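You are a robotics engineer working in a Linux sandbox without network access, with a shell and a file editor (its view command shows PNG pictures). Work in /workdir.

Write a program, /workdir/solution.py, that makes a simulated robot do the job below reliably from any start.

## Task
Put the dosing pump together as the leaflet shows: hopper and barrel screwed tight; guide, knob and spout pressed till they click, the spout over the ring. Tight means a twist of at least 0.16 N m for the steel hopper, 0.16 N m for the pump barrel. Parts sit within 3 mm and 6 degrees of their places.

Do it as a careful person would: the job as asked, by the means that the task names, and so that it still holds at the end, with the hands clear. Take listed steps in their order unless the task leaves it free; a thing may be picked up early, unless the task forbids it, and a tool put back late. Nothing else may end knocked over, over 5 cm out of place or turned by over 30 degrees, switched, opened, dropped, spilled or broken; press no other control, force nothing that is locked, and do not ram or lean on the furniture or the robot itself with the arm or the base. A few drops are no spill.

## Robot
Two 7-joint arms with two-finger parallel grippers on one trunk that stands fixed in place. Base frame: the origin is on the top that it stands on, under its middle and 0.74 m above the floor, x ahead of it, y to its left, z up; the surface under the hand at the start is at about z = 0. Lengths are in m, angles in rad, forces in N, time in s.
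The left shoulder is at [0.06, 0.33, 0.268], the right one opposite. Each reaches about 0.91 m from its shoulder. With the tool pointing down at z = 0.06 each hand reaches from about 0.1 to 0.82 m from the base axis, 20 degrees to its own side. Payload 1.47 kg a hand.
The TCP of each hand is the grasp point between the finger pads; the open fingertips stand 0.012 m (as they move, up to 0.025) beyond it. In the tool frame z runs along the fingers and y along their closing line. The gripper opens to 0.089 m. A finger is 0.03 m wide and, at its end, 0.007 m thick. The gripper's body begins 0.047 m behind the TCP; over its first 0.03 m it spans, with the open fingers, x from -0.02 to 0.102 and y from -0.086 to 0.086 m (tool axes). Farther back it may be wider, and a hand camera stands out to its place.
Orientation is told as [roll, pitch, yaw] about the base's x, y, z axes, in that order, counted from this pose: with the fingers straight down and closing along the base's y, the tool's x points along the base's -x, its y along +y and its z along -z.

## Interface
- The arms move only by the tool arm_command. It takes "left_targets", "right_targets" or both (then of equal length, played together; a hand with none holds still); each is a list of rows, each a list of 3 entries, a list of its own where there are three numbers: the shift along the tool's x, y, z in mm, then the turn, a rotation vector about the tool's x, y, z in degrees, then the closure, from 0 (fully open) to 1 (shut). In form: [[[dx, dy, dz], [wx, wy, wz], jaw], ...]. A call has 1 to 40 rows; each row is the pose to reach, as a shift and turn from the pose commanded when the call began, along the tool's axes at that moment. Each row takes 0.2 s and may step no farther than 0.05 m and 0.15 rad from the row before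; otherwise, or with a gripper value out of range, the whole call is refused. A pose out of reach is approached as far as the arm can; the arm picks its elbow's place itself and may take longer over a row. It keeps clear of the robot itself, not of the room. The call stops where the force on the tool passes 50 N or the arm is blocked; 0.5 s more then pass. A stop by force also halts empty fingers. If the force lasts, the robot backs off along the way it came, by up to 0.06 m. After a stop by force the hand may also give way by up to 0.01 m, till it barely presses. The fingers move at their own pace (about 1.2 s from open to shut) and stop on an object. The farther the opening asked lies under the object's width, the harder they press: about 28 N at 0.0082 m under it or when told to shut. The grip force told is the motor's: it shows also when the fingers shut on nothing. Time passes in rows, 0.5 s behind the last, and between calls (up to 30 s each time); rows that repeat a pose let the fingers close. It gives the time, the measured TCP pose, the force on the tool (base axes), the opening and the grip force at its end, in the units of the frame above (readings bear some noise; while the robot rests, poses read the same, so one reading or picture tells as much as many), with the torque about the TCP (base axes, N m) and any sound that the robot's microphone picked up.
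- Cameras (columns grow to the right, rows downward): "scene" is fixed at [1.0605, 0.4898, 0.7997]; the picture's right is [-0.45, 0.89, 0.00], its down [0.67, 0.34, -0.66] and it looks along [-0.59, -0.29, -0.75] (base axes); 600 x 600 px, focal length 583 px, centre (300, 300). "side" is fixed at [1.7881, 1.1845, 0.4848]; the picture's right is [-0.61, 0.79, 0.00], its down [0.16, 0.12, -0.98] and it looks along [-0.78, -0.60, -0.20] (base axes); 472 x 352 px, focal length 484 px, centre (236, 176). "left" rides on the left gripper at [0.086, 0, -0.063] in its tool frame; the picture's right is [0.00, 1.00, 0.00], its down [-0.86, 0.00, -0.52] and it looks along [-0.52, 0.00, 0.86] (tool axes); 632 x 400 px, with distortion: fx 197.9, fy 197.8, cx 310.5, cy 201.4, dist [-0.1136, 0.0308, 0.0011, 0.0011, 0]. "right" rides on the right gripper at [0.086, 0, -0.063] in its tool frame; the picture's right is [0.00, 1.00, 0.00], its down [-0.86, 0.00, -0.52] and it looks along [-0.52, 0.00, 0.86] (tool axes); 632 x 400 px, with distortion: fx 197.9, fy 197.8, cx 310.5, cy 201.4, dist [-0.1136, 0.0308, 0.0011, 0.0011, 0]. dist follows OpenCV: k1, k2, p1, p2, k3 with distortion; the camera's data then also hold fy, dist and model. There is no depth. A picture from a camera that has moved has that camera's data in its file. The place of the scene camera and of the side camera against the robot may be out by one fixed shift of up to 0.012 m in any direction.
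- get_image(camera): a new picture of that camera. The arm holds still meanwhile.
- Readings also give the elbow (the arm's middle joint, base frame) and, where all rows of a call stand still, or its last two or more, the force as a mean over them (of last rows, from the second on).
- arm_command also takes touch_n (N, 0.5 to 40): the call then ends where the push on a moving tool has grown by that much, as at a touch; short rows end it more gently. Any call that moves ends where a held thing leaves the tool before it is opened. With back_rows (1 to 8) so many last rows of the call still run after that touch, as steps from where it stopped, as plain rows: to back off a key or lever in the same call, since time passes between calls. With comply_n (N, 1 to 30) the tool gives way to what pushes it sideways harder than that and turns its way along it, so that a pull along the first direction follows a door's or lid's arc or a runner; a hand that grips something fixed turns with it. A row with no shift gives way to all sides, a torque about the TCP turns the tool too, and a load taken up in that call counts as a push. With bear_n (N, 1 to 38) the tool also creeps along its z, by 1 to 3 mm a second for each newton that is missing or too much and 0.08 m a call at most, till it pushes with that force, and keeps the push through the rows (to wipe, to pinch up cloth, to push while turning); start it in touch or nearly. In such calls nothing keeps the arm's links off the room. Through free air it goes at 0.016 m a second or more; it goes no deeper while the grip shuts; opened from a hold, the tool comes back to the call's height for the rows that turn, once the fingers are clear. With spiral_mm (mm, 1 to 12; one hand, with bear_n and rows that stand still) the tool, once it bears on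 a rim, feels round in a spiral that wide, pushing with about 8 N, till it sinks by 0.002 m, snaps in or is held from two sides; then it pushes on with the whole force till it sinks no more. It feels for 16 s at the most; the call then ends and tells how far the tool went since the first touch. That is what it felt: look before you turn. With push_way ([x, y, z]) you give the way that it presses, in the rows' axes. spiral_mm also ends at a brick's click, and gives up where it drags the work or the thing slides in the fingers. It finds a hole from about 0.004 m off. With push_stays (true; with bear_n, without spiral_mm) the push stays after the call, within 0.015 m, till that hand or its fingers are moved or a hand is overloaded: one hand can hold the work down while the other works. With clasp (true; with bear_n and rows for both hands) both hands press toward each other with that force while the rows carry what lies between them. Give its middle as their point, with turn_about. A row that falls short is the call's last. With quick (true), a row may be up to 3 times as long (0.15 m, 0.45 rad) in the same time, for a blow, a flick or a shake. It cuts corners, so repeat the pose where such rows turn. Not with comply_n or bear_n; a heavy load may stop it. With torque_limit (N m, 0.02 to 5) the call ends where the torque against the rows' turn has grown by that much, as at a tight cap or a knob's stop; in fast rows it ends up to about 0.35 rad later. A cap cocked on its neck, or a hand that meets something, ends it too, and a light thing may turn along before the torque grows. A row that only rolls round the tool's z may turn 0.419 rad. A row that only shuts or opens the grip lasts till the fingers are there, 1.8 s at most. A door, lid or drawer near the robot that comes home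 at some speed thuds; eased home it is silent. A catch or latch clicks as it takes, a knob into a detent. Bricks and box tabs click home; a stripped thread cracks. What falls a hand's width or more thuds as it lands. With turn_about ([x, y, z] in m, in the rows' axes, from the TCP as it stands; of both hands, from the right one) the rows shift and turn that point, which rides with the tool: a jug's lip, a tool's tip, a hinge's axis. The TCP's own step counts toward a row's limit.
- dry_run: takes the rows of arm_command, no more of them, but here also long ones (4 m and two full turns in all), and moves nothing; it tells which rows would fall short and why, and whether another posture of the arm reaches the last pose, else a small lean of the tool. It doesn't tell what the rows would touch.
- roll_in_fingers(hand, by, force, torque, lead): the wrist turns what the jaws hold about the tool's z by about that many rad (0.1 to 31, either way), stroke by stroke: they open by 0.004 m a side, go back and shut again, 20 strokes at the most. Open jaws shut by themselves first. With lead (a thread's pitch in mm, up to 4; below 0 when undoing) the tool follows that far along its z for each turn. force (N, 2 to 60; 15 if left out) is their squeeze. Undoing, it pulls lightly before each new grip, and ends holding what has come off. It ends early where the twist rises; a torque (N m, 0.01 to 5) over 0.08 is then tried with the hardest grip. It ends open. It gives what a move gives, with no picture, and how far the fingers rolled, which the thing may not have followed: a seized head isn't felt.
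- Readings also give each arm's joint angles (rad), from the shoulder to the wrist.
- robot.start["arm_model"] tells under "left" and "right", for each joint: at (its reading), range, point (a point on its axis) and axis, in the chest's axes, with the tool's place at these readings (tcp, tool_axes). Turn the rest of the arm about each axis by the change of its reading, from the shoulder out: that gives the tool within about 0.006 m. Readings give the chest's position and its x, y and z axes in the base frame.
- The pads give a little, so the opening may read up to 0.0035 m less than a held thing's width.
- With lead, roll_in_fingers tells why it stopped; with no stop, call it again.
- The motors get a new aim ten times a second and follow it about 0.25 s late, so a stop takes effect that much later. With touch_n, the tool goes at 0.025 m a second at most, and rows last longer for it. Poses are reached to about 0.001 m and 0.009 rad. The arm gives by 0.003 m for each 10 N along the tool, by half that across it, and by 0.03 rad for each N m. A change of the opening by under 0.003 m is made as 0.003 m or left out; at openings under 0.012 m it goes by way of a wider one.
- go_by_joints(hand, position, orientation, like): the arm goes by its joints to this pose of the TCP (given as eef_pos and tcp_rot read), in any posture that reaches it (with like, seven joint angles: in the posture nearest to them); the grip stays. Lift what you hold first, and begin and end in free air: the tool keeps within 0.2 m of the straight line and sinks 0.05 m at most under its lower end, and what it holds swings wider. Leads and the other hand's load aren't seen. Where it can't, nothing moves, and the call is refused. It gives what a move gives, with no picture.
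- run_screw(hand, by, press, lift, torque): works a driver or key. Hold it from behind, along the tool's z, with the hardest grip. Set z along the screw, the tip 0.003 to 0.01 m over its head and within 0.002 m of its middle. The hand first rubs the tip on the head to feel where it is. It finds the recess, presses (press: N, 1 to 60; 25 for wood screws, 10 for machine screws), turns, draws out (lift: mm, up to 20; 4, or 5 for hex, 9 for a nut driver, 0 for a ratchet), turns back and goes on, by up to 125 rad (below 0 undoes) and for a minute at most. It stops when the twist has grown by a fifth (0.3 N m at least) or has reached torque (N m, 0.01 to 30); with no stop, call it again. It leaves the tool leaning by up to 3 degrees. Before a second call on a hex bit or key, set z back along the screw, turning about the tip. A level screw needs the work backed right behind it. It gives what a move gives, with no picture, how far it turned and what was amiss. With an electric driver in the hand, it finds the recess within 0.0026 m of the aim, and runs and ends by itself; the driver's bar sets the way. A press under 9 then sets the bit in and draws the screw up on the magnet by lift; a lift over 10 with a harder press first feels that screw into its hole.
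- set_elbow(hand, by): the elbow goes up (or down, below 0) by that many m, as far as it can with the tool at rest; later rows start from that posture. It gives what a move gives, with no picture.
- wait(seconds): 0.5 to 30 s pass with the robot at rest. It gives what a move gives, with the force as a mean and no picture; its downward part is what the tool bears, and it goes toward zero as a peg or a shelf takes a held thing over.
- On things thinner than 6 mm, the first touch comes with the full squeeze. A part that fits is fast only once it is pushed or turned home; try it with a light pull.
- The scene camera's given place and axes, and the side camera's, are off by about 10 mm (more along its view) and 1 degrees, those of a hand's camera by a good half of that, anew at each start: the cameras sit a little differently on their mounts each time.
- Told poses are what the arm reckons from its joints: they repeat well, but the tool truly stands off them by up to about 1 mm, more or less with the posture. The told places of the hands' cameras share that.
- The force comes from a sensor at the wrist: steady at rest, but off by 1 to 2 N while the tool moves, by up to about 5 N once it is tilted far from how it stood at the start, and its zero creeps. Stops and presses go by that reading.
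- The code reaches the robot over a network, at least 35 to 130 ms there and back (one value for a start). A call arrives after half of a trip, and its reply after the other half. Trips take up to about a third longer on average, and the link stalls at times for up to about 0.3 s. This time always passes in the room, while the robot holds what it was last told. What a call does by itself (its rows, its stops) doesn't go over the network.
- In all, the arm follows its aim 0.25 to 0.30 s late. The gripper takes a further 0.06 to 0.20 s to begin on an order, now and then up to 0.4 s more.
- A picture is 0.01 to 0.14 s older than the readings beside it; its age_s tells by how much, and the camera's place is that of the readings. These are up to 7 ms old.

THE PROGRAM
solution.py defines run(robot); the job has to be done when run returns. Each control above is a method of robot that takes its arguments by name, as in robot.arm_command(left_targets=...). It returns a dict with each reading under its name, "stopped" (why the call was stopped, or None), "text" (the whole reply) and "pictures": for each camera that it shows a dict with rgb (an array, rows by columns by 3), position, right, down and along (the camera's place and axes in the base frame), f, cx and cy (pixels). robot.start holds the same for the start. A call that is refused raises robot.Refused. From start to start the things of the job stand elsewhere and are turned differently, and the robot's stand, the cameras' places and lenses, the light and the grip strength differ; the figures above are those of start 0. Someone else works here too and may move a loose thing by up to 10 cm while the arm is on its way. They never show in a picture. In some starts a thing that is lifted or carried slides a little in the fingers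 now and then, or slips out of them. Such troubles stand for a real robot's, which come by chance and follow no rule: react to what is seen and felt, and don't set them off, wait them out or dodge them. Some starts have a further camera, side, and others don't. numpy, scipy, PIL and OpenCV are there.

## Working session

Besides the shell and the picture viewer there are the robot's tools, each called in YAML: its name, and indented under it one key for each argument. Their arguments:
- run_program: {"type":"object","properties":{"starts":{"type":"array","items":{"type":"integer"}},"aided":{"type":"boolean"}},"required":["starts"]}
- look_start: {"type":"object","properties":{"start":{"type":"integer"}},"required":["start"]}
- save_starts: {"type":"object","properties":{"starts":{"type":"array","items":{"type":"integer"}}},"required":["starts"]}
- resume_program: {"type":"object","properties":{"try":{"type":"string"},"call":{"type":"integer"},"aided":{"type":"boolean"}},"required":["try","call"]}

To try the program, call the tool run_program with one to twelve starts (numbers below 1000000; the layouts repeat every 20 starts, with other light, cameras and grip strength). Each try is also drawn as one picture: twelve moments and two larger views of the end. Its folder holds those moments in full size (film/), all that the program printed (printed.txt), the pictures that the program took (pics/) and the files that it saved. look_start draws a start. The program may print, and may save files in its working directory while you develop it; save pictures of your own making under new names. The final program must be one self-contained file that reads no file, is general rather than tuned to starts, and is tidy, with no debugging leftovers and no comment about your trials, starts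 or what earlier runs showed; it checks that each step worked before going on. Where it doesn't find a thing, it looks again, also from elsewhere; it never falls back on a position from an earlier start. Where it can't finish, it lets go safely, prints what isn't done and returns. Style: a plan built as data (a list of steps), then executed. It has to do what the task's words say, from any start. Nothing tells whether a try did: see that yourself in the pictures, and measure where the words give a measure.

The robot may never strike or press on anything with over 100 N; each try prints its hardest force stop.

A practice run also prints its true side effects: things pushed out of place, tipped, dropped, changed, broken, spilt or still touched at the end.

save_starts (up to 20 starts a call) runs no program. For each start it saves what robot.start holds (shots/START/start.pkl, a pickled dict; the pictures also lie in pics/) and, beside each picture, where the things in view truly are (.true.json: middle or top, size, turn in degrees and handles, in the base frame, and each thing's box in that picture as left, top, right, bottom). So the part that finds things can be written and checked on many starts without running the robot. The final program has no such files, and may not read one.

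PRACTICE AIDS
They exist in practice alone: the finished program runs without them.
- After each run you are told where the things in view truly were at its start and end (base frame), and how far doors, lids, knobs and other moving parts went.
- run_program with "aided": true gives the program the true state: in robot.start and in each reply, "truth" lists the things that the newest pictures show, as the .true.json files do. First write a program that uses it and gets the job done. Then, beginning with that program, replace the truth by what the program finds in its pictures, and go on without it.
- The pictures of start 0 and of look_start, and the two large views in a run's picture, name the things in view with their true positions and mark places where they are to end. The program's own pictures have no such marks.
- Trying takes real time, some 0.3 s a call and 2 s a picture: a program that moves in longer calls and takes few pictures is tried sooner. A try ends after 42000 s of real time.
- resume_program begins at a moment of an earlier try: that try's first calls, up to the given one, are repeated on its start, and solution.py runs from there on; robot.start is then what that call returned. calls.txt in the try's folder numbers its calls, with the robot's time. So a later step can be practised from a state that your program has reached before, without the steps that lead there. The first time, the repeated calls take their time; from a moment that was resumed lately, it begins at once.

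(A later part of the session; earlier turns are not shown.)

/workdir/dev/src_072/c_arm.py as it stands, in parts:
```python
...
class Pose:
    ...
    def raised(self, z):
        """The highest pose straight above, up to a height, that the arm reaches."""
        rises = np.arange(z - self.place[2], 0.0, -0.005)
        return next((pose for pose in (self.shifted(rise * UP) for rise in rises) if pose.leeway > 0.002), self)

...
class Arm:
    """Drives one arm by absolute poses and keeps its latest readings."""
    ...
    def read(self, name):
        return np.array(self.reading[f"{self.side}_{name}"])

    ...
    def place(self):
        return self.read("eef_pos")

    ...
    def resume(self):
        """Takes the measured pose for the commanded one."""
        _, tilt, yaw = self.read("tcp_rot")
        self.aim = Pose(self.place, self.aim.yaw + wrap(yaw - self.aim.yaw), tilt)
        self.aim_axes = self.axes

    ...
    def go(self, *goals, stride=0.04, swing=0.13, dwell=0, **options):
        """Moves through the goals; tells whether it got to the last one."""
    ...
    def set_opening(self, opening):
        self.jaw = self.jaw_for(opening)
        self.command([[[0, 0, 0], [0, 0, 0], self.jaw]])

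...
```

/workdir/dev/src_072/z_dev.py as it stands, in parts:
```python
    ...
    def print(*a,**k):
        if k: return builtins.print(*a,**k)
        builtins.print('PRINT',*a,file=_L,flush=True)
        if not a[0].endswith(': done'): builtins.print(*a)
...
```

```bash
cd /workdir && cp solution.py dev/final_072.py && cat src/a_head.py src/b_sight.py src/c_arm.py > solution.py && cat >> solution.py <<'E'

def run(robot):
    arm=Arm(robot,'left',robot.start); arm.jaw=1
    def tr(tag):
        o=robot.get_image(camera='scene'); o2=robot.get_image(camera='left')
        T={}
        for oo in (o,o2):
            t=oo.get('truth') or []
            for x in (t['things'] if isinstance(t,dict) else t): T[x['name']]=x
        s=T.get('filling spout')
        print(tag,np.round(arm.place*1000,1),np.round(arm.read('tcp_rot'),3),'F',np.round(arm.force,1),'w %.1f'%(1000*arm.width),s and (np.round(np.array(s['centre'])*1000,1),s['yaw'],s['tilt'],s['foot_top_z']))
    print(robot.start['text'][:300]); print(arm.read('joint angles'))
    tr('start')
    arm.set_opening(0.029); tr('open')
    arm.resume()
    z=arm.aim.place[2]
    for dz in (0.005,0.01,0.015,0.02,0.03,0.05):
        arm.go(arm.aim.raised(z+dz),stride=0.02); tr('up %.3f'%dz)
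E
```

```text
(no output)
```

resume_program:
  try: "072_start143"
  call: 410
  aided: true

```text
start 143: the program ran to its end; ended at 718 s after 23 calls; force stops 0; side effects: none; picture: runs/073_start143/film.png
truly, at the start (base frame, m): dosing pump base middle [0.539, 0.261, 0.045], turned 80.0 degrees; inlet valve middle [0.732, 0.305, 0.018], turned 168.0 degrees; pump piston middle [0.325, 0.17, 0.056], turned 180.0 degrees; hopper lid middle [0.807, 0.274, 0.018], turned 168.0 degrees; steel hopper middle [0.78, 0.172, 0.053], turned 168.0 degrees; pump barrel middle [0.245, 0.17, 0.042], turned 180.0 degrees; rod guide middle [0.327, 0.235, 0.012], turned 180.0 degrees; piston knob middle [0.327, 0.302, 0.016], turned 180.0 degrees; filling spout middle [0.25, 0.298, 0.052], turned 180.0 degrees; dosing pump leaflet middle [0.616, -0.08, 0.133], turned 170.0 degrees; washed pump tray middle [0.285, 0.23, 0.02], turned 180.0 degrees
truly, at the end (base frame, m): dosing pump base middle [0.539, 0.261, 0.045], turned 80.0 degrees; inlet valve middle [0.508, 0.203, 0.092], turned 153.0 degrees; pump piston middle [0.521, 0.272, 0.13], turned -68.0 degrees; hopper lid middle [0.508, 0.203, 0.183], turned 157.0 degrees; steel hopper middle [0.508, 0.203, 0.127], turned 173.0 degrees; pump barrel middle [0.521, 0.272, 0.116], turned -48.0 degrees; rod guide middle [0.521, 0.272, 0.152], turned -46.0 degrees; piston knob middle [0.521, 0.272, 0.186], turned -94.0 degrees; filling spout middle [0.547, 0.312, 0.092], turned 42.0 degrees; washed pump tray middle [0.285, 0.23, 0.02], turned -180.0 degrees; washed hopper tray middle [0.762, 0.232, 0.006], turned 168.0 degrees; night cream pot middle [0.505, 0.16, -0.189], turned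 180.0 degrees; dosing pump leaflet middle [0.616, -0.08, 0.133], turned 170.0 degrees; type holder middle [0.685, 0.111, -0.183], turned 180.0 degrees
clock: 711.3
left_eef_pos: [0.5199, 0.3345, 0.1135]
left_tcp_rot: [0.002, 0.546, 2.665]
left_contact_force: [1.7, 1.4, 0.6]
left_wrist_torque: [0.03, 0.29, -0.07]
left_grip_width: 0.0187
left_finger_force: 28.1
left_joint angles: [1.401, -1.21, -1.583, 2.501, -1.545, 0.754, 0.353]
left_elbow: [0.065
[ 1.401 -1.21  -1.583  2.501 -1.545  0.754  0.353]
start [519.9 334.5 113.5] [2.000e-03 5.460e-01 2.665e+00] F [1.7 1.4 0.6] w 18.7 (array([553., 324.,  95.]), 78.0, 1, [0.067, 0.123])
open [520.3 334.1 113.9] [2.000e-03 5.460e-01 2.665e+00] F [1.4 0.4 1.6] w 28.8 (array([547., 312.,  92.]), 42.0, 3, [0.063, 0.12])
up 0.005 [520.  334.1 119.1] [2.000e-03 5.450e-01 2.665e+00] F [1.5 0.4 1.4] w 28.8 (array([547., 312.,  92.]), 42.0, 3, [0.063, 0.12])
up 0.010 [520.1 334.2 124.2] [0.    0.546 2.665] F [1.5 0.6 1.3] w 28.8 (array([547., 312.,  92.]), 42.0, 3, [0.063, 0.12])
up 0.015 [520.1 334.  129.5] [2.000e-03 5.460e-01 2.665e+00] F [1.4 0.4 1.5] w 28.8 (array([547., 312.,  92.]), 42.0, 3, [0.063, 0.12])
up 0.020 [520.9 334.4 134.2] [2.000e-03 5.460e-01 2.665e+00] F [1.5 0.3 1.6] w 28.8 (array([547., 312.,  92.]), 42.0, 3, [0.063, 0.12])
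up 0.030 [520.4 334.1 144.3] [0.    0.545 2.665] F [1.5 0.5 1.5] w 28.8 (array([547., 312.,  92.]), 42.0, 3, [0.063, 0.12])
up 0.050 [520.2 333.8 164.1] [2.000e-03 5.460e-01 2.665e+00] F [1.3 0.4 1.5] w 28.8 (array([547., 312.,  92.]), 42.0, 3, [0.063, 0.12])
```

```bash
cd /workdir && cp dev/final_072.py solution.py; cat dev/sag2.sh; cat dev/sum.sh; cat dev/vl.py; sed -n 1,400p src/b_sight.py
```

```text
#!/bin/sh
# sag2.sh RUN : build with the resume hook for the spout in the hand
cd /workdir; ./build.sh 7; cat dev/sag2.py >> solution.py
python - "$1" >> solution.py <<'P'
import re,sys
L=open(f'/workdir/runs/{sys.argv[1]}/log.txt').read()
print('_MOUNT=',re.findall(r'mount (\[.*\])',L)[-1]); L=L[L.index('attempt filling spout'):]
x,y,a=re.search(r'follow 2 \[(\S+), (\S+), 0.0\] y(\S+)',L).groups(); print('_BASE=',(float(x)/1000,float(y)/1000,float(a)))
P
#!/bin/sh
# sum.sh RUN : compact summary of the logs of a run
for d in /workdir/runs/$1_*; do python3 - $d <<'P'
import sys,re,collections
L=open(sys.argv[1]+'/log.txt').read().split('\n'); rim=collections.Counter(); other=[]; part=''; F=[]
for l in L:
    m=re.search(r'attempt \w+ (\w+)',l)
    if m: part=m.group(1)
    if ' RIM ' in l: rim[part]+=1
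    m=re.search(r'bear_n=(\d+).*snap',l)
    if m: F.append(m.group(1))
    m=re.search(r'moved ([\d.]+)',l)
    if m and float(m.group(1))>2.5: other.append('%s:moved %s'%(part,m.group(1)))
    if 'dry:' in l: other.append(part+':dry')
    if 'survey' in l and '#1 ' not in l: other.append('survey')
    if 'left the' in l or 'thud' in l: other.append(part+':LEFT/thud')
    if 'FIND' in l and part!='valve': other.append(part+':find')
print(sys.argv[1].split('/')[-1],'rims',dict(rim),'clicks',F,dict(collections.Counter(other)),[l for l in L if l.startswith('end')])
P
done
import pickle,glob,sys,time,os
exec(''.join(open(f'/workdir/src/{n}.py').read() for n in ('a_head','c_arm','b_sight','b_zeyes')),globals())
np.set_printoptions(precision=2,suppress=True,linewidth=190)
def hand_solids(p,R,w):
    tip,h=fingertip(w),w/2
    links=([(h,tip),(h+.007,tip),(h+.012,tip-.03),(h,tip-.035)],[(h,tip-.03),(h+.013,tip-.025),(h+.038,tip-.04),(h+.045,tip-.06),(.07,-.05),(h,-.05)],[(0,-.04),(.09,-.04),(0,-.06),(.09,-.06)])
    return [p+np.array([(x,side*y,z) for y,z in link for x in (-.015,.015)])@R.T for link in links for side in (-1,1)]
def load(run,pred=lambda t:True,mount=np.zeros(6)):
    out=[]
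    for s in pickle.load(open(f'/workdir/runs/{run}/shots.pkl','rb')):
        if pred(s['tag']):
            v=View(s['pic']); v.s=s; v.tag=s['tag']; v.T={t['name']:t for t in s['truth']}
            out.append(v.without(hand_solids(s['p'],s['R'],s['w']),mount))
    return out
def true(t):
    c=np.array(t['centre']); y=np.radians(t['yaw'])
    if t['name']=='filling spout': c=c-0.023*level(y-PI/2); return standing(at_height(c,t['foot_top_z'][0]+.0005),y)
    return standing(at_height(c,t['foot_top_z'][0]),y)
def alltruth(V):
    T={}
    for v in V: T.update(v.T)
    T['base']=T['dosing pump base']; return T
def draw(v,items,mount,k=4,box=None):
    im=cv2.resize(v.rgb,None,fx=k,fy=k,interpolation=cv2.INTER_CUBIC)[...,::-1].copy()
    m=cv2.resize(v.clear,None,fx=k,fy=k,interpolation=cv2.INTER_NEAREST)==0; im[m]=im[m]//2+np.array([0,0,60],np.uint8)
    P=[]
    for shape,place in items:
        _,px,n=v.outline(shape,place,mount); P+=list(px)
        for p in px: cv2.circle(im,(int(((p.real+.5)*k-.5)*16),int(((p.imag+.5)*k-.5)*16)),10,(0,0,255),-1,cv2.LINE_AA,4)
    if box:
        c=np.mean(P); x=int(np.clip(c.real*k-box/2,0,im.shape[1]-box)); y=int(np.clip(c.imag*k-box/2,0,im.shape[0]-box)); im=im[y:y+box,x:x+box]
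    return im[::-1,::-1]
def sheet(ims,cols,out='/workdir/view/c.png'):
    h,w=ims[0].shape[:2]; rows=-(-len(ims)//cols); W=np.zeros((rows*h,cols*w,3),np.uint8)
    for i,im in enumerate(ims): W[i//cols*h:i//cols*h+im.shape[0],i%cols*w:i%cols*w+im.shape[1]]=im
    cv2.imwrite(out,W)
RUNS=[f.split('/')[-2] for f in sorted(glob.glob('/workdir/runs/01[3-9]*/shots.pkl'))]
# Shapes: the lines along which a picture of a thing shows edges. Their measures are in mm.

def unit(vectors):
    return vectors / np.linalg.norm(vectors, axis=-1, keepdims=True)


def path(corners, radius=0.0, spacing=2.0):
    """Samples along a polyline: point, tangent, radius. With a radius, the two flanks of a rod."""
    corners = np.array(corners, float)
    run = np.append(0, np.cumsum(np.linalg.norm(np.diff(corners, axis=0), axis=1)))
    count = int(np.ceil(run[-1] / spacing))
    at = (np.arange(count) + 0.5) * run[-1] / count
    points = np.stack([np.interp(at, run, column) for column in corners.T], axis=1)
    tangents = unit(np.diff(corners, axis=0))[np.searchsorted(run, at) - 1]
    return np.vstack([np.c_[points, tangents, np.full(count, flank)] for flank in {-radius, radius}])


def circle(radius, z, x=0.0, y=0.0):
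    count = int(np.clip(2 * PI * radius / 1.5, 24, 72))
    angles = np.arange(count) * 2 * PI / count
    cos, sin, zero = np.cos(angles), np.sin(angles), np.zeros(count)
    return np.c_[x + radius * cos, y + radius * sin, zero + z, -sin, cos, zero, zero]


def wall(radius, low, high, x=0.0, y=0.0):
    return path([(x, y, low), (x, y, high)], radius)


def drum(radius, low, high, x=0.0, y=0.0):
    return [circle(radius, low, x, y), wall(radius, low, high, x, y), circle(radius, high, x, y)]


def oblong(left, right, front, back, z, corner=1.0):
    sides = [[(left + corner, y, z), (right - corner, y, z)] for y in (front, back)]
    sides += [[(x, front + corner, z), (x, back - corner, z)] for x in (left, right)]
    return [path(side, spacing=3.0) for side in sides]


@dataclass
class Shape:
    lines: list              # of samples
    drums: list              # the solid, as upright cylinders (radius, low, high, x, y) ...
    boxes: tuple = ()        # ... and boxes (left, right, front, back, high)
    glass: tuple = ()        # cylinders that hide nothing
    paint: str = ""          # the colour that it shows ...
    painted: tuple = (0, 0)  # ... on a circle (radius, z)

    def __post_init__(self):
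        samples = np.vstack(self.lines)
        self.points, self.tangents, self.radii = samples[:, :3] / 1000, samples[:, 3:6], samples[:, 6:] / 1000
        self.spots = circle(*self.painted)[::4, :3] / 1000
        self.drums, self.glass = ([(*cylinder, 0, 0)[:5] for cylinder in kind] for kind in (self.drums, self.glass))

    @property
    def top(self):
        return max(cylinder[2] for cylinder in self.drums + self.glass) / 1000

    def shifted(self, shift):
        x, y, z = 1000 * np.array(shift)
        drums, glass = ([np.add(cylinder, (0, z, z, x, y)) for cylinder in kind] for kind in (self.drums, self.glass))
        boxes = tuple(np.add(box, (x, x, y, y, z)) for box in self.boxes)
        return Shape([line + [x, y, z, 0, 0, 0, 0] for line in self.lines], drums, boxes, glass)

    def beside(self, other):
        """The shape with another one in the way."""
        return replace(self, drums=self.drums + other.drums, boxes=self.boxes + other.boxes,
                       glass=self.glass + other.glass)

    def __add__(self, other):
        return replace(self.beside(other), lines=self.lines + other.lines)

    def holds(self, points):
        x, y, z = np.moveaxis(1000 * points, -1, 0)
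        inside = np.zeros(x.shape, bool)
        for radius, low, high, at_x, at_y in self.drums:
            inside |= (np.hypot(x - at_x, y - at_y) < radius - 0.2) & (z > low) & (z < high - 0.2)
        for left, right, front, back, high in self.boxes:
            inside |= (x > left + 0.2) & (x < right - 0.2) & (y > front + 0.2) & (y < back - 0.2) & (z < high - 0.2)
        return inside

    def solids(self, place):
        """The corners of its cylinders."""
        return [place.world(np.vstack([circle(radius, z, x, y)[:, :3] for z in (low, high)]) / 1000)
                for radius, low, high, x, y in self.drums + self.glass]

    def posts(self, place):
        """The upright cylinders that enclose it: top x, y, z and radius."""
        tops = [(x, y, high, radius) for radius, _, high, x, y in self.drums + self.glass]
        for left, right, front, back, high in self.boxes:
            half = (back - front) / 2
            tops += [(x, front + half, high, half + 4) for x in np.linspace(left + half - 2, right - half + 2, 5)]
        tops = np.array(tops) / 1000
        return np.c_[place.world(tops[:, :3]), tops[:, 3]]

    def outline(self, eye):
        """The edge points that are seen from a place in the shape's frame, and their tangents."""
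        across = eye - self.points
        across -= self.tangents * np.sum(across * self.tangents, axis=1, keepdims=True)
        ratio = np.clip(self.radii / np.linalg.norm(across, axis=1, keepdims=True), -1, 1)
        across = unit(across)
        points = self.points + self.radii * (ratio * across + np.sqrt(1 - ratio ** 2) * np.cross(self.tangents, across))
        probes = points[:, None] + unit(eye - points)[:, None] * PROBES[:, None]
        seen = ~self.holds(probes).any(axis=1)
        return points[seen], self.tangents[seen]


PROBES = np.append(np.geomspace(0.001, 0.025, 12), np.arange(0.032, 0.18, 0.009))
BASE = Shape(
    [*oblong(-99.2, 99.2, -54.2, 54.2, 7, 9), *oblong(-88, 88, -4, 44, 77.8), circle(5, 77.8, 66, 20),
     circle(14, 78.8, -62, 20), circle(14.1, 90, -62, 20), circle(10.2, 89.6, -62, 20),
     circle(16.6, 78.8, 8, 20), circle(16.6, 90, 8, 20), circle(13.3, 89.6, 8, 20)],
    [(14, 78, 89.6, -62, 20), (16.5, 78, 89.6, 8, 20)], boxes=((-88, 88, -4, 44, 77.8), (-99, 99, -54, 54, 7)))
BOSS = Shape([circle(16.6, 78.8), circle(16.6, 90), circle(13.3, 89.6)], [(16.5, 78, 89.6)],
             paint="pale", painted=(21, 78))
COLLAR = Shape([*drum(9.2, 15.2, 34.3), wall(3.1, 35, 47)], [(9.2, 15.2, 34.3)], paint="pale", painted=(15, 14.5))
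SHAPES = {
    "inlet valve": Shape([circle(9.1, 1.2), circle(9.1, 4), wall(9.1, 1, 8), wall(6.6, 11, 27), circle(6.5, 27.8)],
                         [(9, 1.2, 4), (8.5, 4, 8), (6.5, 8, 27.5)], paint="pale", painted=(3, 26)),
    "steel hopper": Shape([circle(29.6, 98), circle(26.9, 97.8), wall(29.3, 51, 98)],
                          [(29.3, 51, 97.8), (20, 0, 51)], paint="dark", painted=(15, 98)),
    "hopper lid": Shape([circle(30.2, 9.8), wall(9.1, 12, 26), circle(6.9, 28), circle(9.1, 26.5)],
                        [(30, 0, 9.8), (9, 9.8, 26.5)], paint="blue", painted=(22, 10)),
    "pump barrel": Shape([circle(22.3, 18.5), circle(12.5, 18.5), wall(15.9, 20, 75), circle(16, 75), circle(12.5, 75)],
                         [(22, 0, 18.5)], glass=[(16, 18.5, 75)], paint="pale", painted=(19, 18)),
    "pump piston": Shape([circle(12, 12.6), wall(4.8, 13, 103), circle(5, 103.3)],
                         [(12, 0, 12.6), (4.8, 12.6, 103.3)], paint="pale", painted=(10, 12)),
    "rod guide": Shape([*drum(19.5, 0.2, 14.9), circle(5.1, 14.9)], [(19.5, 0, 14.9)], paint="blue", painted=(13, 15)),
    "piston knob": Shape([*drum(14.7, 11, 20.8), circle(12, 24.2), circle(10.5, 0.4)],
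                         [(10, 0, 11), (14.7, 11, 20.8), (12, 20.8, 24.2)], paint="dark", painted=(13, 22.5)),
    "filling spout": Shape([path([(0, -8, 50.7), (0, -44, 50.7), (0, -49.7, 48.5), (0, -52, 43), (0, -52, 21)], 3.1),
                            *drum(9.2, 15.2, 34.3)], [(9.2, 15.2, 34.3)],
                           glass=[(4, 21 if y < -50 else 46, 54, 0, y) for y in range(0, -53, -13)]),
}
# The parts as they stand in their trays, two of them in a holder.
LOOSE_SHAPES = {
    **SHAPES,
    "pump piston": SHAPES["pump piston"] + Shape([circle(17.3, 7.7)], [(17, 0, 7.7)]),
    "filling spout": SHAPES["filling spout"] + Shape(oblong(-22, 22, -18.4, 18.4, 14.5), [], glass=[(28, -20, 14.5)]),
}


@dataclass
class Body:
    """A round part that has fallen: how it rests, what it shows then, and how the fingers can take it."""
    profile: list  # its corners (radius, z), from the foot up
    rings: list    # the circles (radius, z) that show on it
    paint: str
    waist: float   # the z at which the fingers take it
    rests: tuple   # its leans on the way from upside down to upright

    def __post_init__(self):
        self.radii, self.heights = np.array(self.profile).T / 1000
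        slices = [(1000 * self.radius((z + 1) / 1000), z, z + 2) for z in np.arange(0, self.profile[-1][1] - 1, 2)]
        drums = [(min(one, other), low, high) for (one, low), (other, high) in pairwise(self.profile) if high > low]
        self.shape = Shape([circle(*ring) for ring in self.rings] + [wall(*piece) for piece in slices], drums,
                           paint=self.paint, painted=(700 * self.radius(self.waist / 1000), self.waist))

    def radius(self, z):
        return np.interp(z, self.heights, self.radii)

    def over_floor(self, z, lean):
        """How high a point of its axis lies when it rests at a lean."""
        return np.max(self.radii * np.sin(lean) + (z - self.heights) * np.cos(lean))

    def nearest_rest(self, lean):
        return min(self.rests, key=lambda rest: abs(rest - lean))

    def next_rest(self, lean):
        """The most upright rest that one swing of the hand takes it to."""
        return min(rest for rest in self.rests if rest > self.nearest_rest(lean) - (TILTS[-1] - TILTS[0]))

    def stances(self, lean, count):
        """Its places on a tray's floor at so many headings, with its middle over the origin."""
        middle = self.heights[-1] / 2
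        hubs = [standing((TRAY_FLOOR + self.over_floor(middle, lean)) * UP, yaw, lean)
                for yaw in np.arange(count) * 2 * PI / count]
        return [replace(hub, foot=hub.world(-middle * UP)) for hub in hubs]

    def grips(self, lean, rest, tilts):
        """The grips that take it at a lean and set it down at a rest, with the hand off the floor both times."""
        waist, length = self.waist / 1000, self.heights[-1]
        ways = [(2 * self.radius(waist), waist, side * PI / 2) for side in (1, -1)]
        if max(abs(lean - PI / 2), abs(rest - PI / 2)) < 0.2 and length < 0.077:
            ways += [(length, length / 2, facing) for facing in (0.0, PI)]
        grips = []
        for width, pad, facing in ways:
            room = np.array([self.over_floor(pad, lean), self.over_floor(pad, rest) + 0.005 * (rest > 0)]) - 0.0015
            depth = min(0.015, room.min() / 1.42)
            for tilt, aside in product(tilts, {0.015 - depth, depth - 0.015}):
                both = tilt + np.array([0, rest - lean]) * np.sin(facing)
                lowest = depth * np.cos(both) + 0.015 * np.abs(np.sin(both)) - aside * np.sin(both)
                if TILTS[0] <= both[1] <= TILTS[-1] and np.all(lowest < room):
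                    opening = min(width + 0.016, FULL_OPENING)
                    grips.append(Grip(width, opening, pad, depth, tilt - lean * np.sin(facing), facing, aside, rest))
        return grips


BODIES = {
    "inlet valve": Body([(9.1, 0.7), (9.1, 7.5), (6.7, 11), (6.7, 28)], [(9, 0.7), (6.5, 28)], "pale", 22, (1.69, 0.0)),
    "steel hopper": Body([(20, 0), (20, 18), (14, 18), (29.4, 51), (29.4, 98)],
                         [(14, 0), (20, 0), (20, 18), (29.4, 51), (29.4, 98), (26.9, 98)], "grey", 70, (1.45, 0.0)),
    "hopper lid": Body([(26.5, 0), (26.5, 5), (30.2, 5), (30.2, 9.8), (9.1, 9.8), (9.1, 27.5)],
                       [(26.5, 0), (26.5, 5), (30.2, 5), (30.2, 9.8)], "blue", 7.4, (PI, 2.47, 1.0, 0.0)),
    "pump barrel": Body([(22.2, 0), (22.2, 18.5), (15.9, 18.5), (15.9, 75)],
                        [(16.6, 0), (22.2, 0), (22.2, 18.5), (15.9, 75)], "", 46, (1.68, 0.0)),
    "pump piston": Body([(12.2, 0), (12.2, 12.6), (4.8, 12.6), (4.8, 103.3)],
                        [(12.2, 0), (12.2, 12.6), (4.8, 103.3)], "grey", 46, (1.67, 0.0)),
    "rod guide": Body([(19.5, 0), (19.5, 15)], [(19.5, 0), (16.3, 0), (19.5, 15)], "blue", 7.5, (PI, PI / 2, 0.0)),
    "piston knob": Body([(10.3, 0), (10.3, 11), (14.7, 11), (14.7, 21), (12, 24.2)],
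                        [(5, 0), (10.3, 0), (14.7, 11), (14.7, 21), (12, 24.2)], "dark", 16, (PI, 1.42, 0.0)),
}


# Pictures

def ramp(values, low, high):
    return np.clip((values - low) / (high - low), 0, 1)


class View:
    """A picture of the hand camera, prepared for finding edges and colours in it."""

    def __init__(self, picture):
        self.rgb = picture["rgb"]
        self.place = np.array(picture["position"], float)
        self.axes = np.array([picture["right"], picture["down"], picture["along"]], float).T
        self.lens = np.array([[picture["f"], 0, picture["cx"]], [0, picture["fy"], picture["cy"]], [0, 0, 1]])
        self.distortion = np.array(picture["dist"], float)
        self.clear = np.pad(np.ones(np.subtract(self.rgb.shape[:2], 8), np.uint8), 4)

        fine = cv2.resize(self.rgb.astype(np.float32) / 255, None, fx=2, fy=2, interpolation=cv2.INTER_CUBIC)
        fine = cv2.GaussianBlur(fine, (0, 0), 1.0)
        slope = cv2.Sobel(fine, -1, 1, 0, scale=0.25) + 1j * cv2.Sobel(fine, -1, 0, 1, scale=0.25)
        light = cv2.GaussianBlur(fine.mean(axis=2), (0, 0), 6) + 0.15
        edges = (slope ** 2).mean(axis=2) / light ** 2  # doubled angles: dark to bright counts like bright to dark
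        self.edges = np.dstack([edges.real, edges.imag]).astype(np.float32)
        evened = self.edges / (np.abs(edges) + 0.05 ** 2)[..., None]
        rough = cv2.resize(evened, None, fx=0.5, fy=0.5, interpolation=cv2.INTER_AREA)
        self.rough = cv2.GaussianBlur(rough, (0, 0), 0.7).view(np.complex64)[..., 0]

        red, green, blue = np.moveaxis(cv2.GaussianBlur(self.rgb.astype(np.float32), (0, 0), 1.0) + 10, -1, 0)
        grey = ramp((np.maximum(green, blue) - red) / np.maximum(red, 70), 0.35, 0.17)
        washed_out_blue = ramp(blue, 245, 258) * ramp(blue - red, 20, 45)
        self.paints = {"blue": np.maximum(ramp(blue / green, 1.15, 1.4), washed_out_blue),
                       "pale": grey * ramp(green, 50, 80), "dark": grey * ramp(green, 160, 100), "grey": grey}

    def camera(self, mount):
        """The camera's place and axes, given how it sits off its told place: a shift and a turn."""
        return self.place + self.axes @ mount[:3], self.axes @ turn(*mount[3:])

    def pixels(self, points, mount):
        """Where points show, as column + 1j * row."""
        place, axes = self.camera(mount)
        local = (points - place) @ axes
        flat = (local[..., 0] + 1j * local[..., 1]) / np.maximum(local[..., 2], 1e-4)
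        k1, k2, p1, p2, _ = self.distortion
        square = flat.real ** 2 + flat.imag ** 2
        stretch = 1 + square * (k1 + k2 * square) + 2 * (p2 * flat.real + p1 * flat.imag)
        flat = flat * stretch + (p2 + 1j * p1) * square
        return flat.real * self.lens[0, 0] + self.lens[0, 2] + 1j * (flat.imag * self.lens[1, 1] + self.lens[1, 2])

    def cells(self, pixels):
        rows, columns = self.clear.shape
        return (np.clip(pixels.imag + 0.5, 0, rows - 1).astype(int),
                np.clip(pixels.real + 0.5, 0, columns - 1).astype(int))

    def without(self, solids, mount):
        """The view less what is hidden by convex solids, each given by its corners."""
        view = copy(self)
        view.clear = self.clear.copy()
        for corners in solids:
            pixels = self.pixels(corners, mount)
            hull = cv2.convexHull(np.clip(np.c_[pixels.real, pixels.imag], -3000, 3000).round().astype(np.int32))
            cv2.fillConvexPoly(view.clear, hull, 0)
            cv2.polylines(view.clear, [hull], True, 0, 3)
        return view

    def without_glare(self):
        """The view less its burnt-out patches, in which a white thing shows no edges."""
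        view = copy(self)
        view.clear = self.clear * (1 - cv2.erode(np.uint8(self.rgb.min(axis=2) > 245), np.ones((5, 5), np.uint8)))
        return view

    def outline(self, shape, place, mount):
        """A shape's visible edge points in its own frame, their pixels and the normals there."""
        points, tangents = shape.outline(place.local(self.camera(mount)[0]))
        pixels = self.pixels(place.world(points), mount)
        ahead = self.pixels(place.world(points + 1e-4 * tangents), mount) - pixels
        return points, pixels, 1j * ahead / np.maximum(np.abs(ahead), 1e-9)

    def nearest_edges(self, pixels, normals, reach):
        """How far along each normal the likeliest edge lies, and how clear it is."""
        steps = np.arange(-np.ceil(2 * reach) - 1, np.ceil(2 * reach) + 2) / 2
        at = (2 * (pixels[:, None] + normals[:, None] * steps) + 0.5 + 0.5j).astype(np.complex64)
        edges = cv2.remap(self.edges, at.real.copy(), at.imag.copy(), cv2.INTER_LINEAR).view(np.complex64)[..., 0]
        strength = np.sqrt(np.maximum((edges * normals[:, None].conj() ** 2).real, 0))
        before, here, after = strength[:, :-2], strength[:, 1:-1], strength[:, 2:]
        peaks = (here > before) & (here >= after)
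        best = np.arange(len(pixels)), np.argmax(peaks * here * np.exp(-2 * (steps[1:-1] / reach) ** 2), axis=1)
        between = (after - before)[best] / np.maximum(2 * here - before - after, 1e-6)[best]
        clearness = peaks[best] * here[best] ** 2 / (here[best] ** 2 + 0.04 ** 2)
        return steps[1:-1][best[1]] + np.clip(between, -1, 1) / 4, clearness


def adjust(sightings, spread, reaches=(4, 3, 2.5, 2, 1.5, 1.5, 1.5)):
    """Fits parameters, zero at first and about as large as spread, so that outlines fall on edges.

    sightings(parameters) lists (view, shape, place, mount). Gives the parameters and the share of the
    outlines that lies on edges."""
    spread = np.array(spread)
    x = np.zeros(len(spread))
    for reach in reaches:
        nudged = [sightings(spread * (x + 0.01 * step)) for step in np.eye(len(x))]
        slopes, offsets, clearness = [np.zeros((0, len(x)))], [[]], [[]]
        for index, (view, shape, place, mount) in enumerate(sightings(spread * x)):
            points, pixels, normals = view.outline(shape, place, mount)
            seen = view.clear[view.cells(pixels)] > 0
            if seen.sum() > 5:
                points, pixels, normals = points[seen], pixels[seen], normals[seen]
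                moved = np.array([view.pixels(other[index][2].world(points), other[index][3]) for other in nudged])
                slopes.append(100 * ((moved - pixels) * normals.conj()).real.T)
                for found, values in zip((offsets, clearness), view.nearest_edges(pixels, normals, reach)):
                    found.append(values)
        slopes, offsets, clearness = (np.concatenate(values) for values in (slopes, offsets, clearness))
        step = np.zeros(len(x))
        for _ in range(4):
            weights = clearness / (1 + ((offsets - slopes @ step) / (0.4 * reach)) ** 2)
            information = slopes.T @ (slopes * weights[:, None]) + np.eye(len(x))
            step = np.linalg.solve(information, slopes.T @ (weights * offsets) - x)
        x += step
    share = np.sum(clearness * np.exp(-0.5 * (offsets / 0.7) ** 2)) / (len(offsets) + 10)
    return spread * x, share


def colouring(shape, place, views, mount):
    """How well a shape shows its colour at a place, from 0 to 1."""
    if not shape.paint:
        return 1.0
    spots = [(view, view.cells(view.pixels(place.world(shape.spots), mount))) for view in views]
    shown = sum(np.sum(view.paints[shape.paint][cells] * view.clear[cells]) for view, cells in spots)
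    return ramp((shown + 1) / (sum(view.clear[cells].sum() for view, cells in spots) + 1), 0.0, 0.5)


def likeness(shape, place, shifts, views, mount):
    """For each shift of a place: how much the pictures look like the shape standing there, from 0 to 1."""
    edges, colours, counts = np.zeros((3, len(shifts)))
    for view in views:
        if np.linalg.norm(view.place - place.foot) > SIGHT:
            continue
        points, _, normals = view.outline(shape, place, mount)
        sparse = slice(None, None, max(1, len(points) // 60))
        cells = view.cells(view.pixels(place.world(points[sparse]) + shifts[:, None], mount))
        seen = view.clear[cells].mean(axis=1)
        weight = ramp(seen, 0.4, 0.8) / np.linalg.norm(view.place - place.foot)
        along = np.maximum((view.rough[cells] * normals[sparse].conj() ** 2).real, 0)
        edges += weight * (along * view.clear[cells]).mean(axis=1) / np.maximum(seen, 0.01)
        cells = view.cells(view.pixels(place.world(shape.spots) + shifts[:, None], mount))
        colours += weight * (view.paints[shape.paint][cells].mean(axis=1) if shape.paint else 1)
        counts += weight
    return edges * colours / (counts + 0.5) ** 2


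def search(shape, stances, area, taken, views, mount):
    """The likeliest places of a shape, in one of its stances, within an area and off the posts of other things."""
    tile = np.stack(np.meshgrid(*[np.arange(-0.0225, 0.023, 0.003)] * 2, [0.0]), axis=-1).reshape(-1, 3)
    tiles = list(product(*(np.arange(area[axis], area[axis + 2], 0.048) + 0.024 for axis in (0, 1))))
    spots = np.concatenate([middle + tile[:, :2] for middle in tiles])
    scores = np.array([np.concatenate([likeness(shape, stance.moved(*middle), tile, views, mount) for middle in tiles])
                       for stance in stances])
    for *middle, _, radius in taken:
        scores[:, np.linalg.norm(spots - middle, axis=1) < radius + 0.005] = 0
    found = []
    for _ in range(3 if len(stances) == 1 else 12):
        stance, spot = np.unravel_index(scores.argmax(), scores.shape)
        found.append(stances[stance].moved(*spots[spot]))
        scores[:, np.linalg.norm(spots - spots[spot], axis=1) < 0.012] = 0
    return found


def mount_from_features(views):
    """How the camera sits on the hand, from features of the room that two pictures share."""
    sift = cv2.SIFT_create(contrastThreshold=0.015)
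    rays, looks = {}, {}
    for index, view in enumerate(views):
        mask = cv2.erode(view.clear, np.ones((15, 15), np.uint8))
        points, look = sift.detectAndCompute(cv2.cvtColor(view.rgb, cv2.COLOR_RGB2GRAY), mask)
        if len(points) > 1:
            pixels = np.array([point.pt for point in points]).reshape(-1, 1, 2) - 0.25
            flat = cv2.undistortPointsIter(pixels, view.lens, view.distortion, None, None, (3, 50, 1e-9))[:, 0]
            rays[index], looks[index] = np.c_[flat, np.ones(len(flat))], look
    pairs = [(i, j, rays[i][first.queryIdx], rays[j][first.trainIdx])
             for j, i in combinations(looks, 2) if np.linalg.norm(views[i].place - views[j].place) > 0.03
             for first, second in cv2.BFMatcher().knnMatch(looks[i], looks[j], k=2)
             if first.distance < 0.7 * second.distance]
    if not pairs:
        return np.zeros(6)
    one, other, one_ray, other_ray = map(np.array, zip(*pairs))

    def misses(mount):
        places, axes = map(np.array, zip(*(view.camera(mount) for view in views)))
```

```bash
cd /workdir && cat dev/w3.py | head -40; ls -d runs/0[5-7]*_* | awk -F_ '{print $1}' | uniq -c | tr '\n' ' '; nproc; cat dev/sag2.py
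```

```text
"""offline: re-surveys with a lost part; shares of each guise and of the seat"""
exec(open('/workdir/dev/pl.py').read()); exec(open('/workdir/src/d_task.py').read())
from multiprocessing import Pool
def cases(run):
    L=open(f'/workdir/runs/{run}/log.txt').read().split('\n'); out=[]; pic_=0; part=None; since=0; base=None
    for l in L:
        m=re.search(r'attempt (.*)',l)
        if m: part=m.group(1).strip()
        m=re.search(r'spot .* pic (\d+)',l)
        if m: pic_=int(m.group(1))+1
        m=re.search(r'follow 9 (\[.*?\]) y([-.\d]+)',l)
        if m and m.group(1).endswith(' 0.0]'): base=standing(np.array(eval(m.group(1)))/1000,np.radians(float(m.group(2))))
        if ' survey' in l: since=max(pic_,1); pic_=since+9
        if 'FALLEN' in l: out.append((run,part,base,l.split('TRUE')[1],since))
    return out
def one(case):
    cv2.setNumThreads(1); run,part,base,truth,k=case
    class A: pass
    j=Assembly(A()); j.eyes.mount=mount_of(run); i=[s.part for s in PLAN].index(part)
    j.places={}
    for l,name in zip([l for l in open(f'/workdir/runs/{run}/log.txt') if 'follow 9' in l],j.things):
        m=re.search(r'(\[.*?\]) y([-.\d]+)',l); j.places[name]=standing(np.array(eval(m.group(1)))/1000,np.radians(float(m.group(2))))
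    for st in PLAN[:i]: j.add_to_pump(st)
    j.step=PLAN[i]; j.places[PUMP]=base; V=[pic(run,n,.01) for n in range(k,k+9)]; z=j.step.loose
    seat=j.eyes.rise(j.seated_shape(z),j.seat(z),in_sight(V,j.seat(z)),(0.0,)); out='seat %.1f/%.2f'%(1000*seat[0],seat[1])
    if 'seat' not in sys.argv:
        j.first_views=[pic(run,n,.089) for n in range(1,10)]; f=Eyes.find; R=[]
        def g(*a): o=f(j.eyes,*a); R.append('%.0f:%.2f'%(np.degrees(o[0].lean),o[1])); return o
        j.eyes.find=g; t=time.time(); j.locate_fallen(part,WORK_AREA,V); p=j.places.get(part)
        out+=' %s -> %s %.0fs'%(' '.join(R),p and (1000*p.world(BODIES[part].shape.top/2*UP)).round(),time.time()-t)
    print(run,part,k,out,'TRUE',truth,flush=True)
if __name__=='__main__':
    C=sum([cases(r) for r in sys.argv[1].split(',')],[])
    if len(sys.argv)>2 and sys.argv[2][0].isdigit(): C=[C[int(i)] for i in sys.argv[2].split(',')]
    Pool(2).map(one,C,1)
      1 runs/050       1 runs/051       1 runs/052      10 runs/053       3 runs/054      10 runs/055       1 runs/056       1 runs/057      10 runs/058       8 runs/059       1 runs/060       1 runs/061       1 runs/062       1 runs/063       1 runs/064       1 runs/065       1 runs/066       1 runs/067       4 runs/068      10 runs/069       1 runs/070       9 runs/071      10 runs/072       1 runs/073 2

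_at=Assembly.attempt; _once=[1]
def _a(job):
    if _once:
        _once.pop(); arm=job.arm; arm.jaw=1.0
        job.eyes.mount=np.array(_MOUNT)/1000; job.surveys=1
        job.places[PUMP]=standing([*_BASE[:2],0],np.radians(_BASE[2])); seat=job.seat(.08); job.places['filling spout']=standing([.25,.275,.0245],PI)
        g=min(job.step.grips,key=lambda g:np.linalg.norm(g.pose(seat,arm.aim.yaw).axes-arm.axes)); p=g.pose(seat,arm.aim.yaw)
        job.hold=Hold(p.axes.T@(seat.foot-p.place),g); _log('HOLD',g,_r(job.carried().foot),_tr('filling spout'))
        arm.go(arm.aim.shifted(.015*UP),stride=.005)
    return _at(job)
Assembly.attempt=_a
```

```bash
cd /workdir && cat dev/pl.py; grep -n "swing" runs/071_start115/log.txt; grep -h "swing " runs/06[89]_*/log.txt runs/071_*/log.txt runs/059_*/log.txt runs/055_*/log.txt | cut -c1-110 | head -90; sed -n '/attempt filling/,$p' runs/071_start115/log.txt | cut -c1-170
```

```text
"""load(run) -> views of a run's left pictures (fingers masked), with the run's final mount"""
import sys,glob,json,re,time; sys.dont_write_bytecode=True
from PIL import Image
exec(''.join(open(f'/workdir/src/{n}.py').read() for n in ('a_head','b_sight','c_arm','b_zeyes')),globals())
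np.set_printoptions(precision=1,suppress=True,linewidth=190)
def hand_solids(p,R,w):
    tip,h=fingertip(w),w/2
    links=([(h,tip),(h+.007,tip),(h+.012,tip-.03),(h,tip-.035)],[(h,tip-.03),(h+.013,tip-.025),(h+.038,tip-.04),(h+.045,tip-.06),(.07,-.05),(h,-.05)],[(0,-.04),(.09,-.04),(0,-.06),(.09,-.06)])
    return [p+np.array([(x,side*y,z) for y,z in link for x in (-.015,.015)])@R.T for link in links for side in (-1,1)]
def mount_of(run):
    return np.array(eval(re.findall(r'mount (\[.*\])',open(f'/workdir/runs/{run}/log.txt').read())[-1]))/1000
def pic(run,k,w=0.035):
    """k = 'pic' number of the log"""
    f=sorted(glob.glob(f'/workdir/runs/{run}/pics/*_left.png'),key=lambda f:int(f.split('/')[-1].split('_')[0]))[k]
    p=json.load(open(f[:-4]+'.json')); p['rgb']=np.array(Image.open(f).convert('RGB')); v=View(p)
    c,s=.8555,.5178; R=v.axes@np.array([[0,1,0],[-c,0,-s],[-s,0,c]])
    v.tcp=v.place-R@CAMERA_PLACE; v.R=R
    return v.without(hand_solids(v.tcp,R,w),mount_of(run))
def eyes(run):
    e=Eyes(None); e.mount=mount_of(run); return e
def draw(v,items,mount,k=4,box=None):
    im=cv2.resize(v.rgb,None,fx=k,fy=k,interpolation=cv2.INTER_CUBIC)[...,::-1].copy()
    m=cv2.resize(v.clear,None,fx=k,fy=k,interpolation=cv2.INTER_NEAREST)==0; im[m]=im[m]//2+np.array([0,0,60],np.uint8)
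    P=[]
    for shape,place in items:
        _,px,n=v.outline(shape,place,mount); P+=list(px)
        for p in px: cv2.circle(im,(int(((p.real+.5)*k-.5)*16),int(((p.imag+.5)*k-.5)*16)),14,(0,0,255),-1,cv2.LINE_AA,4)
    if box:
        c=np.mean(P); x=int(np.clip(c.real*k-box/2,0,im.shape[1]-box)); y=int(np.clip(c.imag*k-box/2,0,im.shape[0]-box)); im=im[y:y+box,x:x+box]
    return im
def sheet(ims,cols,out='/workdir/view/c.png'):
    h,w=ims[0].shape[:2]; rows=-(-len(ims)//cols); W=np.zeros((rows*h,cols*w,3),np.uint8)
    for i,im in enumerate(ims): W[i//cols*h:i//cols*h+im.shape[0],i%cols*w:i%cols*w+im.shape[1]]=im
    cv2.imwrite(out,W)
327:     swing 2.7 share 0.50 TRUE [537.0, 298.0] y57.0 t2 z[63.0, 120.0]
335:     swing -0.1 share 0.38 TRUE [536.0, 297.0] y54.0 t0 z[64.0, 118.0]
     swing 3.5 share 0.55 TRUE [583.0, 187.0] y17.0 t2 z[64.0, 120.0]
     swing -0.1 share 0.61 TRUE [581.0, 187.0] y12.0 t0 z[64.0, 118.0]
     swing 1.7 share 0.23 TRUE [535.0, 268.0] y116.0 t2 z[64.0, 120.0]
     swing 1.3 share 0.26 TRUE [535.0, 268.0] y116.0 t2 z[64.0, 120.0]
     swing 1.9 share 0.28 TRUE [534.0, 268.0] y117.0 t0 z[64.0, 118.0]
     swing 3.5 share 0.39 TRUE [564.0, 239.0] y89.0 t3 z[63.0, 120.0]
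     swing 1.4 share 0.51 TRUE [563.0, 238.0] y87.0 t0 z[64.0, 118.0]
     swing 0.7 share 0.40 TRUE [482.0, 249.0] y91.0 t2 z[64.0, 120.0]
     swing 0.5 share 0.48 TRUE [481.0, 249.0] y91.0 t0 z[64.0, 118.0]
     swing -2.2 share 0.45 TRUE [455.0, 326.0] y141.0 t3 z[63.0, 120.0]
     swing 1.7 share 0.60 TRUE [454.0, 326.0] y146.0 t0 z[64.0, 118.0]
     swing -0.1 share 0.41 TRUE [554.0, 325.0] y79.0 t2 z[63.0, 120.0]
     swing 0.5 share 0.45 TRUE [549.0, 327.0] y81.0 t0 z[64.0, 118.0]
     swing 3.5 share 0.40 TRUE [491.0, 284.0] y117.0 t2 z[63.0, 120.0]
     swing 2.1 share 0.43 TRUE [491.0, 284.0] y116.0 t0 z[64.0, 118.0]
     swing -0.9 share 0.51 TRUE [477.0, 174.0] y-111.0 t2 z[63.0, 120.0]
     swing -1.5 share 0.54 TRUE [477.0, 174.0] y-110.0 t0 z[64.0, 118.0]
     swing 0.5 share 0.44 TRUE [544.0, 160.0] y-101.0 t2 z[64.0, 120.0]
     swing -0.7 share 0.43 TRUE [545.0, 160.0] y-102.0 t0 z[64.0, 118.0]
     swing 1.4 share 0.54 TRUE [535.0, 268.0] y117.0 t3 z[63.0, 120.0]
     swing 1.1 share 0.58 TRUE [534.0, 268.0] y117.0 t0 z[64.0, 118.0]
     swing 2.3 share 0.52 TRUE [515.0, 206.0] y6.0 t3 z[63.0, 120.0]
     swing -1.3 share 0.51 TRUE [514.0, 207.0] y4.0 t0 z[64.0, 118.0]
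     swing -2.1 share 0.52 TRUE [547.0, 312.0] y62.0 t2 z[64.0, 120.0]
     swing -1.1 share 0.51 TRUE [546.0, 312.0] y63.0 t0 z[64.0, 118.0]
     swing -5.4 share 0.48 TRUE [569.0, 108.0] y-73.0 t3 z[63.0, 120.0]
     swing -1.2 share 0.48 TRUE [570.0, 107.0] y-69.0 t0 z[64.0, 118.0]
     swing 2.1 share 0.53 TRUE [529.0, 155.0] y-51.0 t3 z[63.0, 120.0]
     swing -2.4 share 0.34 TRUE [529.0, 156.0] y-54.0 t0 z[64.0, 118.0]
     swing 2.7 share 0.50 TRUE [537.0, 298.0] y57.0 t2 z[63.0, 120.0]
     swing -0.1 share 0.38 TRUE [536.0, 297.0] y54.0 t0 z[64.0, 118.0]
     swing -0.5 share 0.48 TRUE [564.0, 237.0] y85.0 t3 z[63.0, 120.0]
     swing -0.3 share 0.48 TRUE [563.0, 237.0] y86.0 t0 z[64.0, 118.0]
     swing -2.0 share 0.50 TRUE [535.0, 309.0] y84.0 t2 z[63.0, 120.0]
     swing 1.0 share 0.46 TRUE [535.0, 310.0] y87.0 t0 z[64.0, 118.0]
     swing 1.4 share 0.38 TRUE [482.0, 249.0] y92.0 t2 z[64.0, 120.0]
     swing 0.2 share 0.50 TRUE [482.0, 249.0] y91.0 t0 z[64.0, 118.0]
     swing 0.5 share 0.43 TRUE [566.0, 251.0] y68.0 t2 z[64.0, 120.0]
     swing 0.8 share 0.49 TRUE [565.0, 251.0] y68.0 t0 z[64.0, 118.0]
     swing 1.4 share 0.40 TRUE [554.0, 326.0] y81.0 t3 z[63.0, 120.0]
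     swing 0.0 share 0.42 TRUE [554.0, 326.0] y80.0 t0 z[64.0, 118.0]
     swing -2.2 share 0.47 TRUE [492.0, 282.0] y111.0 t2 z[63.0, 120.0]
     swing 1.5 share 0.51 TRUE [491.0, 283.0] y116.0 t0 z[64.0, 118.0]
     swing -2.2 share 0.53 TRUE [535.0, 267.0] y113.0 t2 z[64.0, 120.0]
     swing 1.9 share 0.57 TRUE [534.0, 268.0] y117.0 t0 z[64.0, 118.0]
     swing 1.3 share 0.46 TRUE [547.0, 313.0] y65.0 t2 z[64.0, 120.0]
     swing -1.5 share 0.38 TRUE [546.0, 312.0] y63.0 t0 z[64.0, 118.0]
     swing -0.3 share 0.44 TRUE [472.0, 142.0] y-104.0 t1 z[64.0, 120.0]
     swing -0.9 share 0.42 TRUE [472.0, 143.0] y-105.0 t0 z[64.0, 118.0]
     swing 1.8 share 0.45 TRUE [537.0, 298.0] y56.0 t2 z[63.0, 120.0]
     swing -0.3 share 0.41 TRUE [536.0, 297.0] y54.0 t0 z[64.0, 118.0]
     swing 2.1 share 0.42 TRUE [535.0, 311.0] y88.0 t3 z[63.0, 120.0]
     swing 0.9 share 0.43 TRUE [534.0, 310.0] y87.0 t0 z[64.0, 118.0]
     swing 2.2 share 0.42 TRUE [566.0, 251.0] y69.0 t2 z[63.0, 120.0]
     swing 0.1 share 0.46 TRUE [565.0, 251.0] y67.0 t0 z[64.0, 118.0]
     swing -0.8 share 0.48 TRUE [477.0, 175.0] y-112.0 t3 z[63.0, 120.0]
     swing -0.6 share 0.44 TRUE [477.0, 174.0] y-111.0 t0 z[64.0, 118.0]
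     swing 1.0 share 0.48 TRUE [536.0, 297.0] y55.0 t3 z[63.0, 120.0]
     swing 0.4 share 0.46 TRUE [535.0, 297.0] y55.0 t0 z[64.0, 118.0]
     swing 1.4 share 0.31 TRUE [564.0, 238.0] y86.0 t2 z[64.0, 120.0]
     swing 0.9 share 0.41 TRUE [563.0, 238.0] y87.0 t0 z[64.0, 118.0]
     swing 1.0 share 0.36 TRUE [535.0, 310.0] y87.0 t3 z[63.0, 120.0]
     swing 0.6 share 0.47 TRUE [534.0, 311.0] y87.0 t0 z[64.0, 118.0]
     swing -4.9 share 0.50 TRUE [482.0, 247.0] y85.0 t3 z[63.0, 120.0]
     swing 0.8 share 0.45 TRUE [482.0, 249.0] y91.0 t0 z[64.0, 118.0]
     swing 1.3 share 0.52 TRUE [566.0, 251.0] y67.0 t2 z[63.0, 120.0]
     swing 0.2 share 0.40 TRUE [565.0, 251.0] y67.0 t0 z[64.0, 118.0]
     swing 1.4 share 0.59 TRUE [471.0, 142.0] y-103.0 t2 z[64.0, 120.0]
     swing -0.4 share 0.55 TRUE [471.0, 143.0] y-104.0 t0 z[64.0, 118.0]
     swing 1.8 share 0.53 TRUE [454.0, 326.0] y146.0 t2 z[64.0, 120.0]
     swing 2.2 share 0.57 TRUE [453.0, 326.0] y146.0 t0 z[64.0, 118.0]
     swing 0.9 share 0.37 TRUE [554.0, 325.0] y80.0 t2 z[63.0, 120.0]
     swing 0.1 share 0.44 TRUE [552.0, 326.0] y81.0 t0 z[64.0, 118.0]
#346 attempt filling spout
    grip tilt 0.54 1.42 world 0.54 w19 rest 0.00 swivel 1.74
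    elbow 0.30 [-0.06, 0.38, 0.54] [0.52, -0.61, 0.37, 2.81, -0.22, 1.25, 2.32]
     follow 1 [250.4, 275.1, 24.5] y-179.5 share 0.48
    spot filling spout pic 54 moved 2.2 TRUE [250.0, 298.0] y180.0 t1 z[24.0, 80.0]
     follow 1 [250.5, 275.1, 24.5] y179.7 share 0.55
     follow 2 [250.6, 275.1, 24.5] y179.9 share 0.54
    spot filling spout pic 55 moved 0.9 TRUE [250.0, 298.0] y180.0 t1 z[24.0, 80.0]
#352 take 
   #357 t618 touch_=6 p [248.7, 263.9, 70.6] rot [-0.0, 0.55, -1.72] F [0.6, 1.6, 0.7] Tz 0.02 w39.6 q6 0.92   
    weight 0.40 TRUE [250.0, 298.0] y-180.0 t1 z[54.0, 109.0]
#359 carry 
     follow 1 [495.6, 245.8, 0.0] y54.7 share 0.59
    spot pump base pic 56 moved 0.2 TRUE [495.0, 245.0] y55.0 t0 z[0.0, 90.0]
    elbow -0.09 [0.1, 0.55, 0.47] [1.54, -0.91, -1.14, 2.07, -0.79, 1.57, -0.16]
     follow 1 [494.8, 246.0, 0.0] y54.7 share 0.60
     follow 2 [495.1, 245.9, 0.0] y54.8 share 0.54
    spot pump base pic 57 moved 0.6 TRUE [495.0, 245.0] y55.0 t0 z[0.0, 90.0]
#367 lower 
   #369 t642 touch_=3 p [509.2, 319.2, 116.0] rot [0.0, 0.54, 2.37] F [1.5, 1.1, 0.2] Tz -0.14 w18.7 q6 0.77 foot [517.2, 311.4, 70.0]  
   #370 t644 touch_=3 p [509.3, 319.0, 110.6] rot [0.0, 0.54, 2.37] F [1.1, 1.2, 1.3] Tz -0.15 w18.7 q6 0.76 foot [517.3, 311.2, 64.6] w 4 (left hand): the force on the t
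    DOWN filling spout [517.3, 311.2, 64.6] seat [516.8, 311.4, 65.0] TRUE [536.0, 298.0] y55.0 t1 z[65.0, 120.0] [-1.6, -1.35, 0.76]
#372 press 
#372 inspect 
     follow 1 [495.7, 246.0, 0.0] y54.7 share 0.59
    spot pump base pic 58 moved 0.8 TRUE [495.0, 245.0] y55.0 t0 z[0.0, 90.0]
     swing 2.7 share 0.50 TRUE [537.0, 298.0] y57.0 t2 z[63.0, 120.0]
   #385 t663 touch_=4 p [506.6, 318.6, 126.2] rot [0.0, 0.58, 2.52] F [1.3, 1.6, 1.5] Tz -0.16 w6.5 q6 0.65  w 3 (left hand): the force on the too 
   #386 t665 bear_n=10 comply=2 p [506.7, 319.2, 125.9] rot [-0.0, 0.59, 2.52] F [0.3, 1.2, 9.6] Tz -0.19 w6.5 q6 0.64   
   #387 t667 bear_n=18 comply=2 p [505.7, 319.1, 123.8] rot [-0.01, 0.61, 2.52] F [-2.2, 2.3, 17.3] Tz -0.19 w6.5 q6 0.61   ['heard: snap']
   #388 t668 touch_=2 p [505.4, 319.4, 123.9] rot [-0.0, 0.61, 2.52] F [1.9, 0.7, 0.9] Tz -0.20 w6.5 q6 0.61  w 2 (left hand): the force on the too 
#391 inspect 
     follow 1 [495.8, 245.8, 0.0] y54.6 share 0.62
    spot pump base pic 59 moved 0.2 TRUE [495.0, 245.0] y55.0 t0 z[0.0, 90.0]
     swing -0.1 share 0.38 TRUE [536.0, 297.0] y54.0 t0 z[64.0, 118.0]
PRINT filling spout: done
#393 withdraw 
end calls 394 t 675.4 cpu 76
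```

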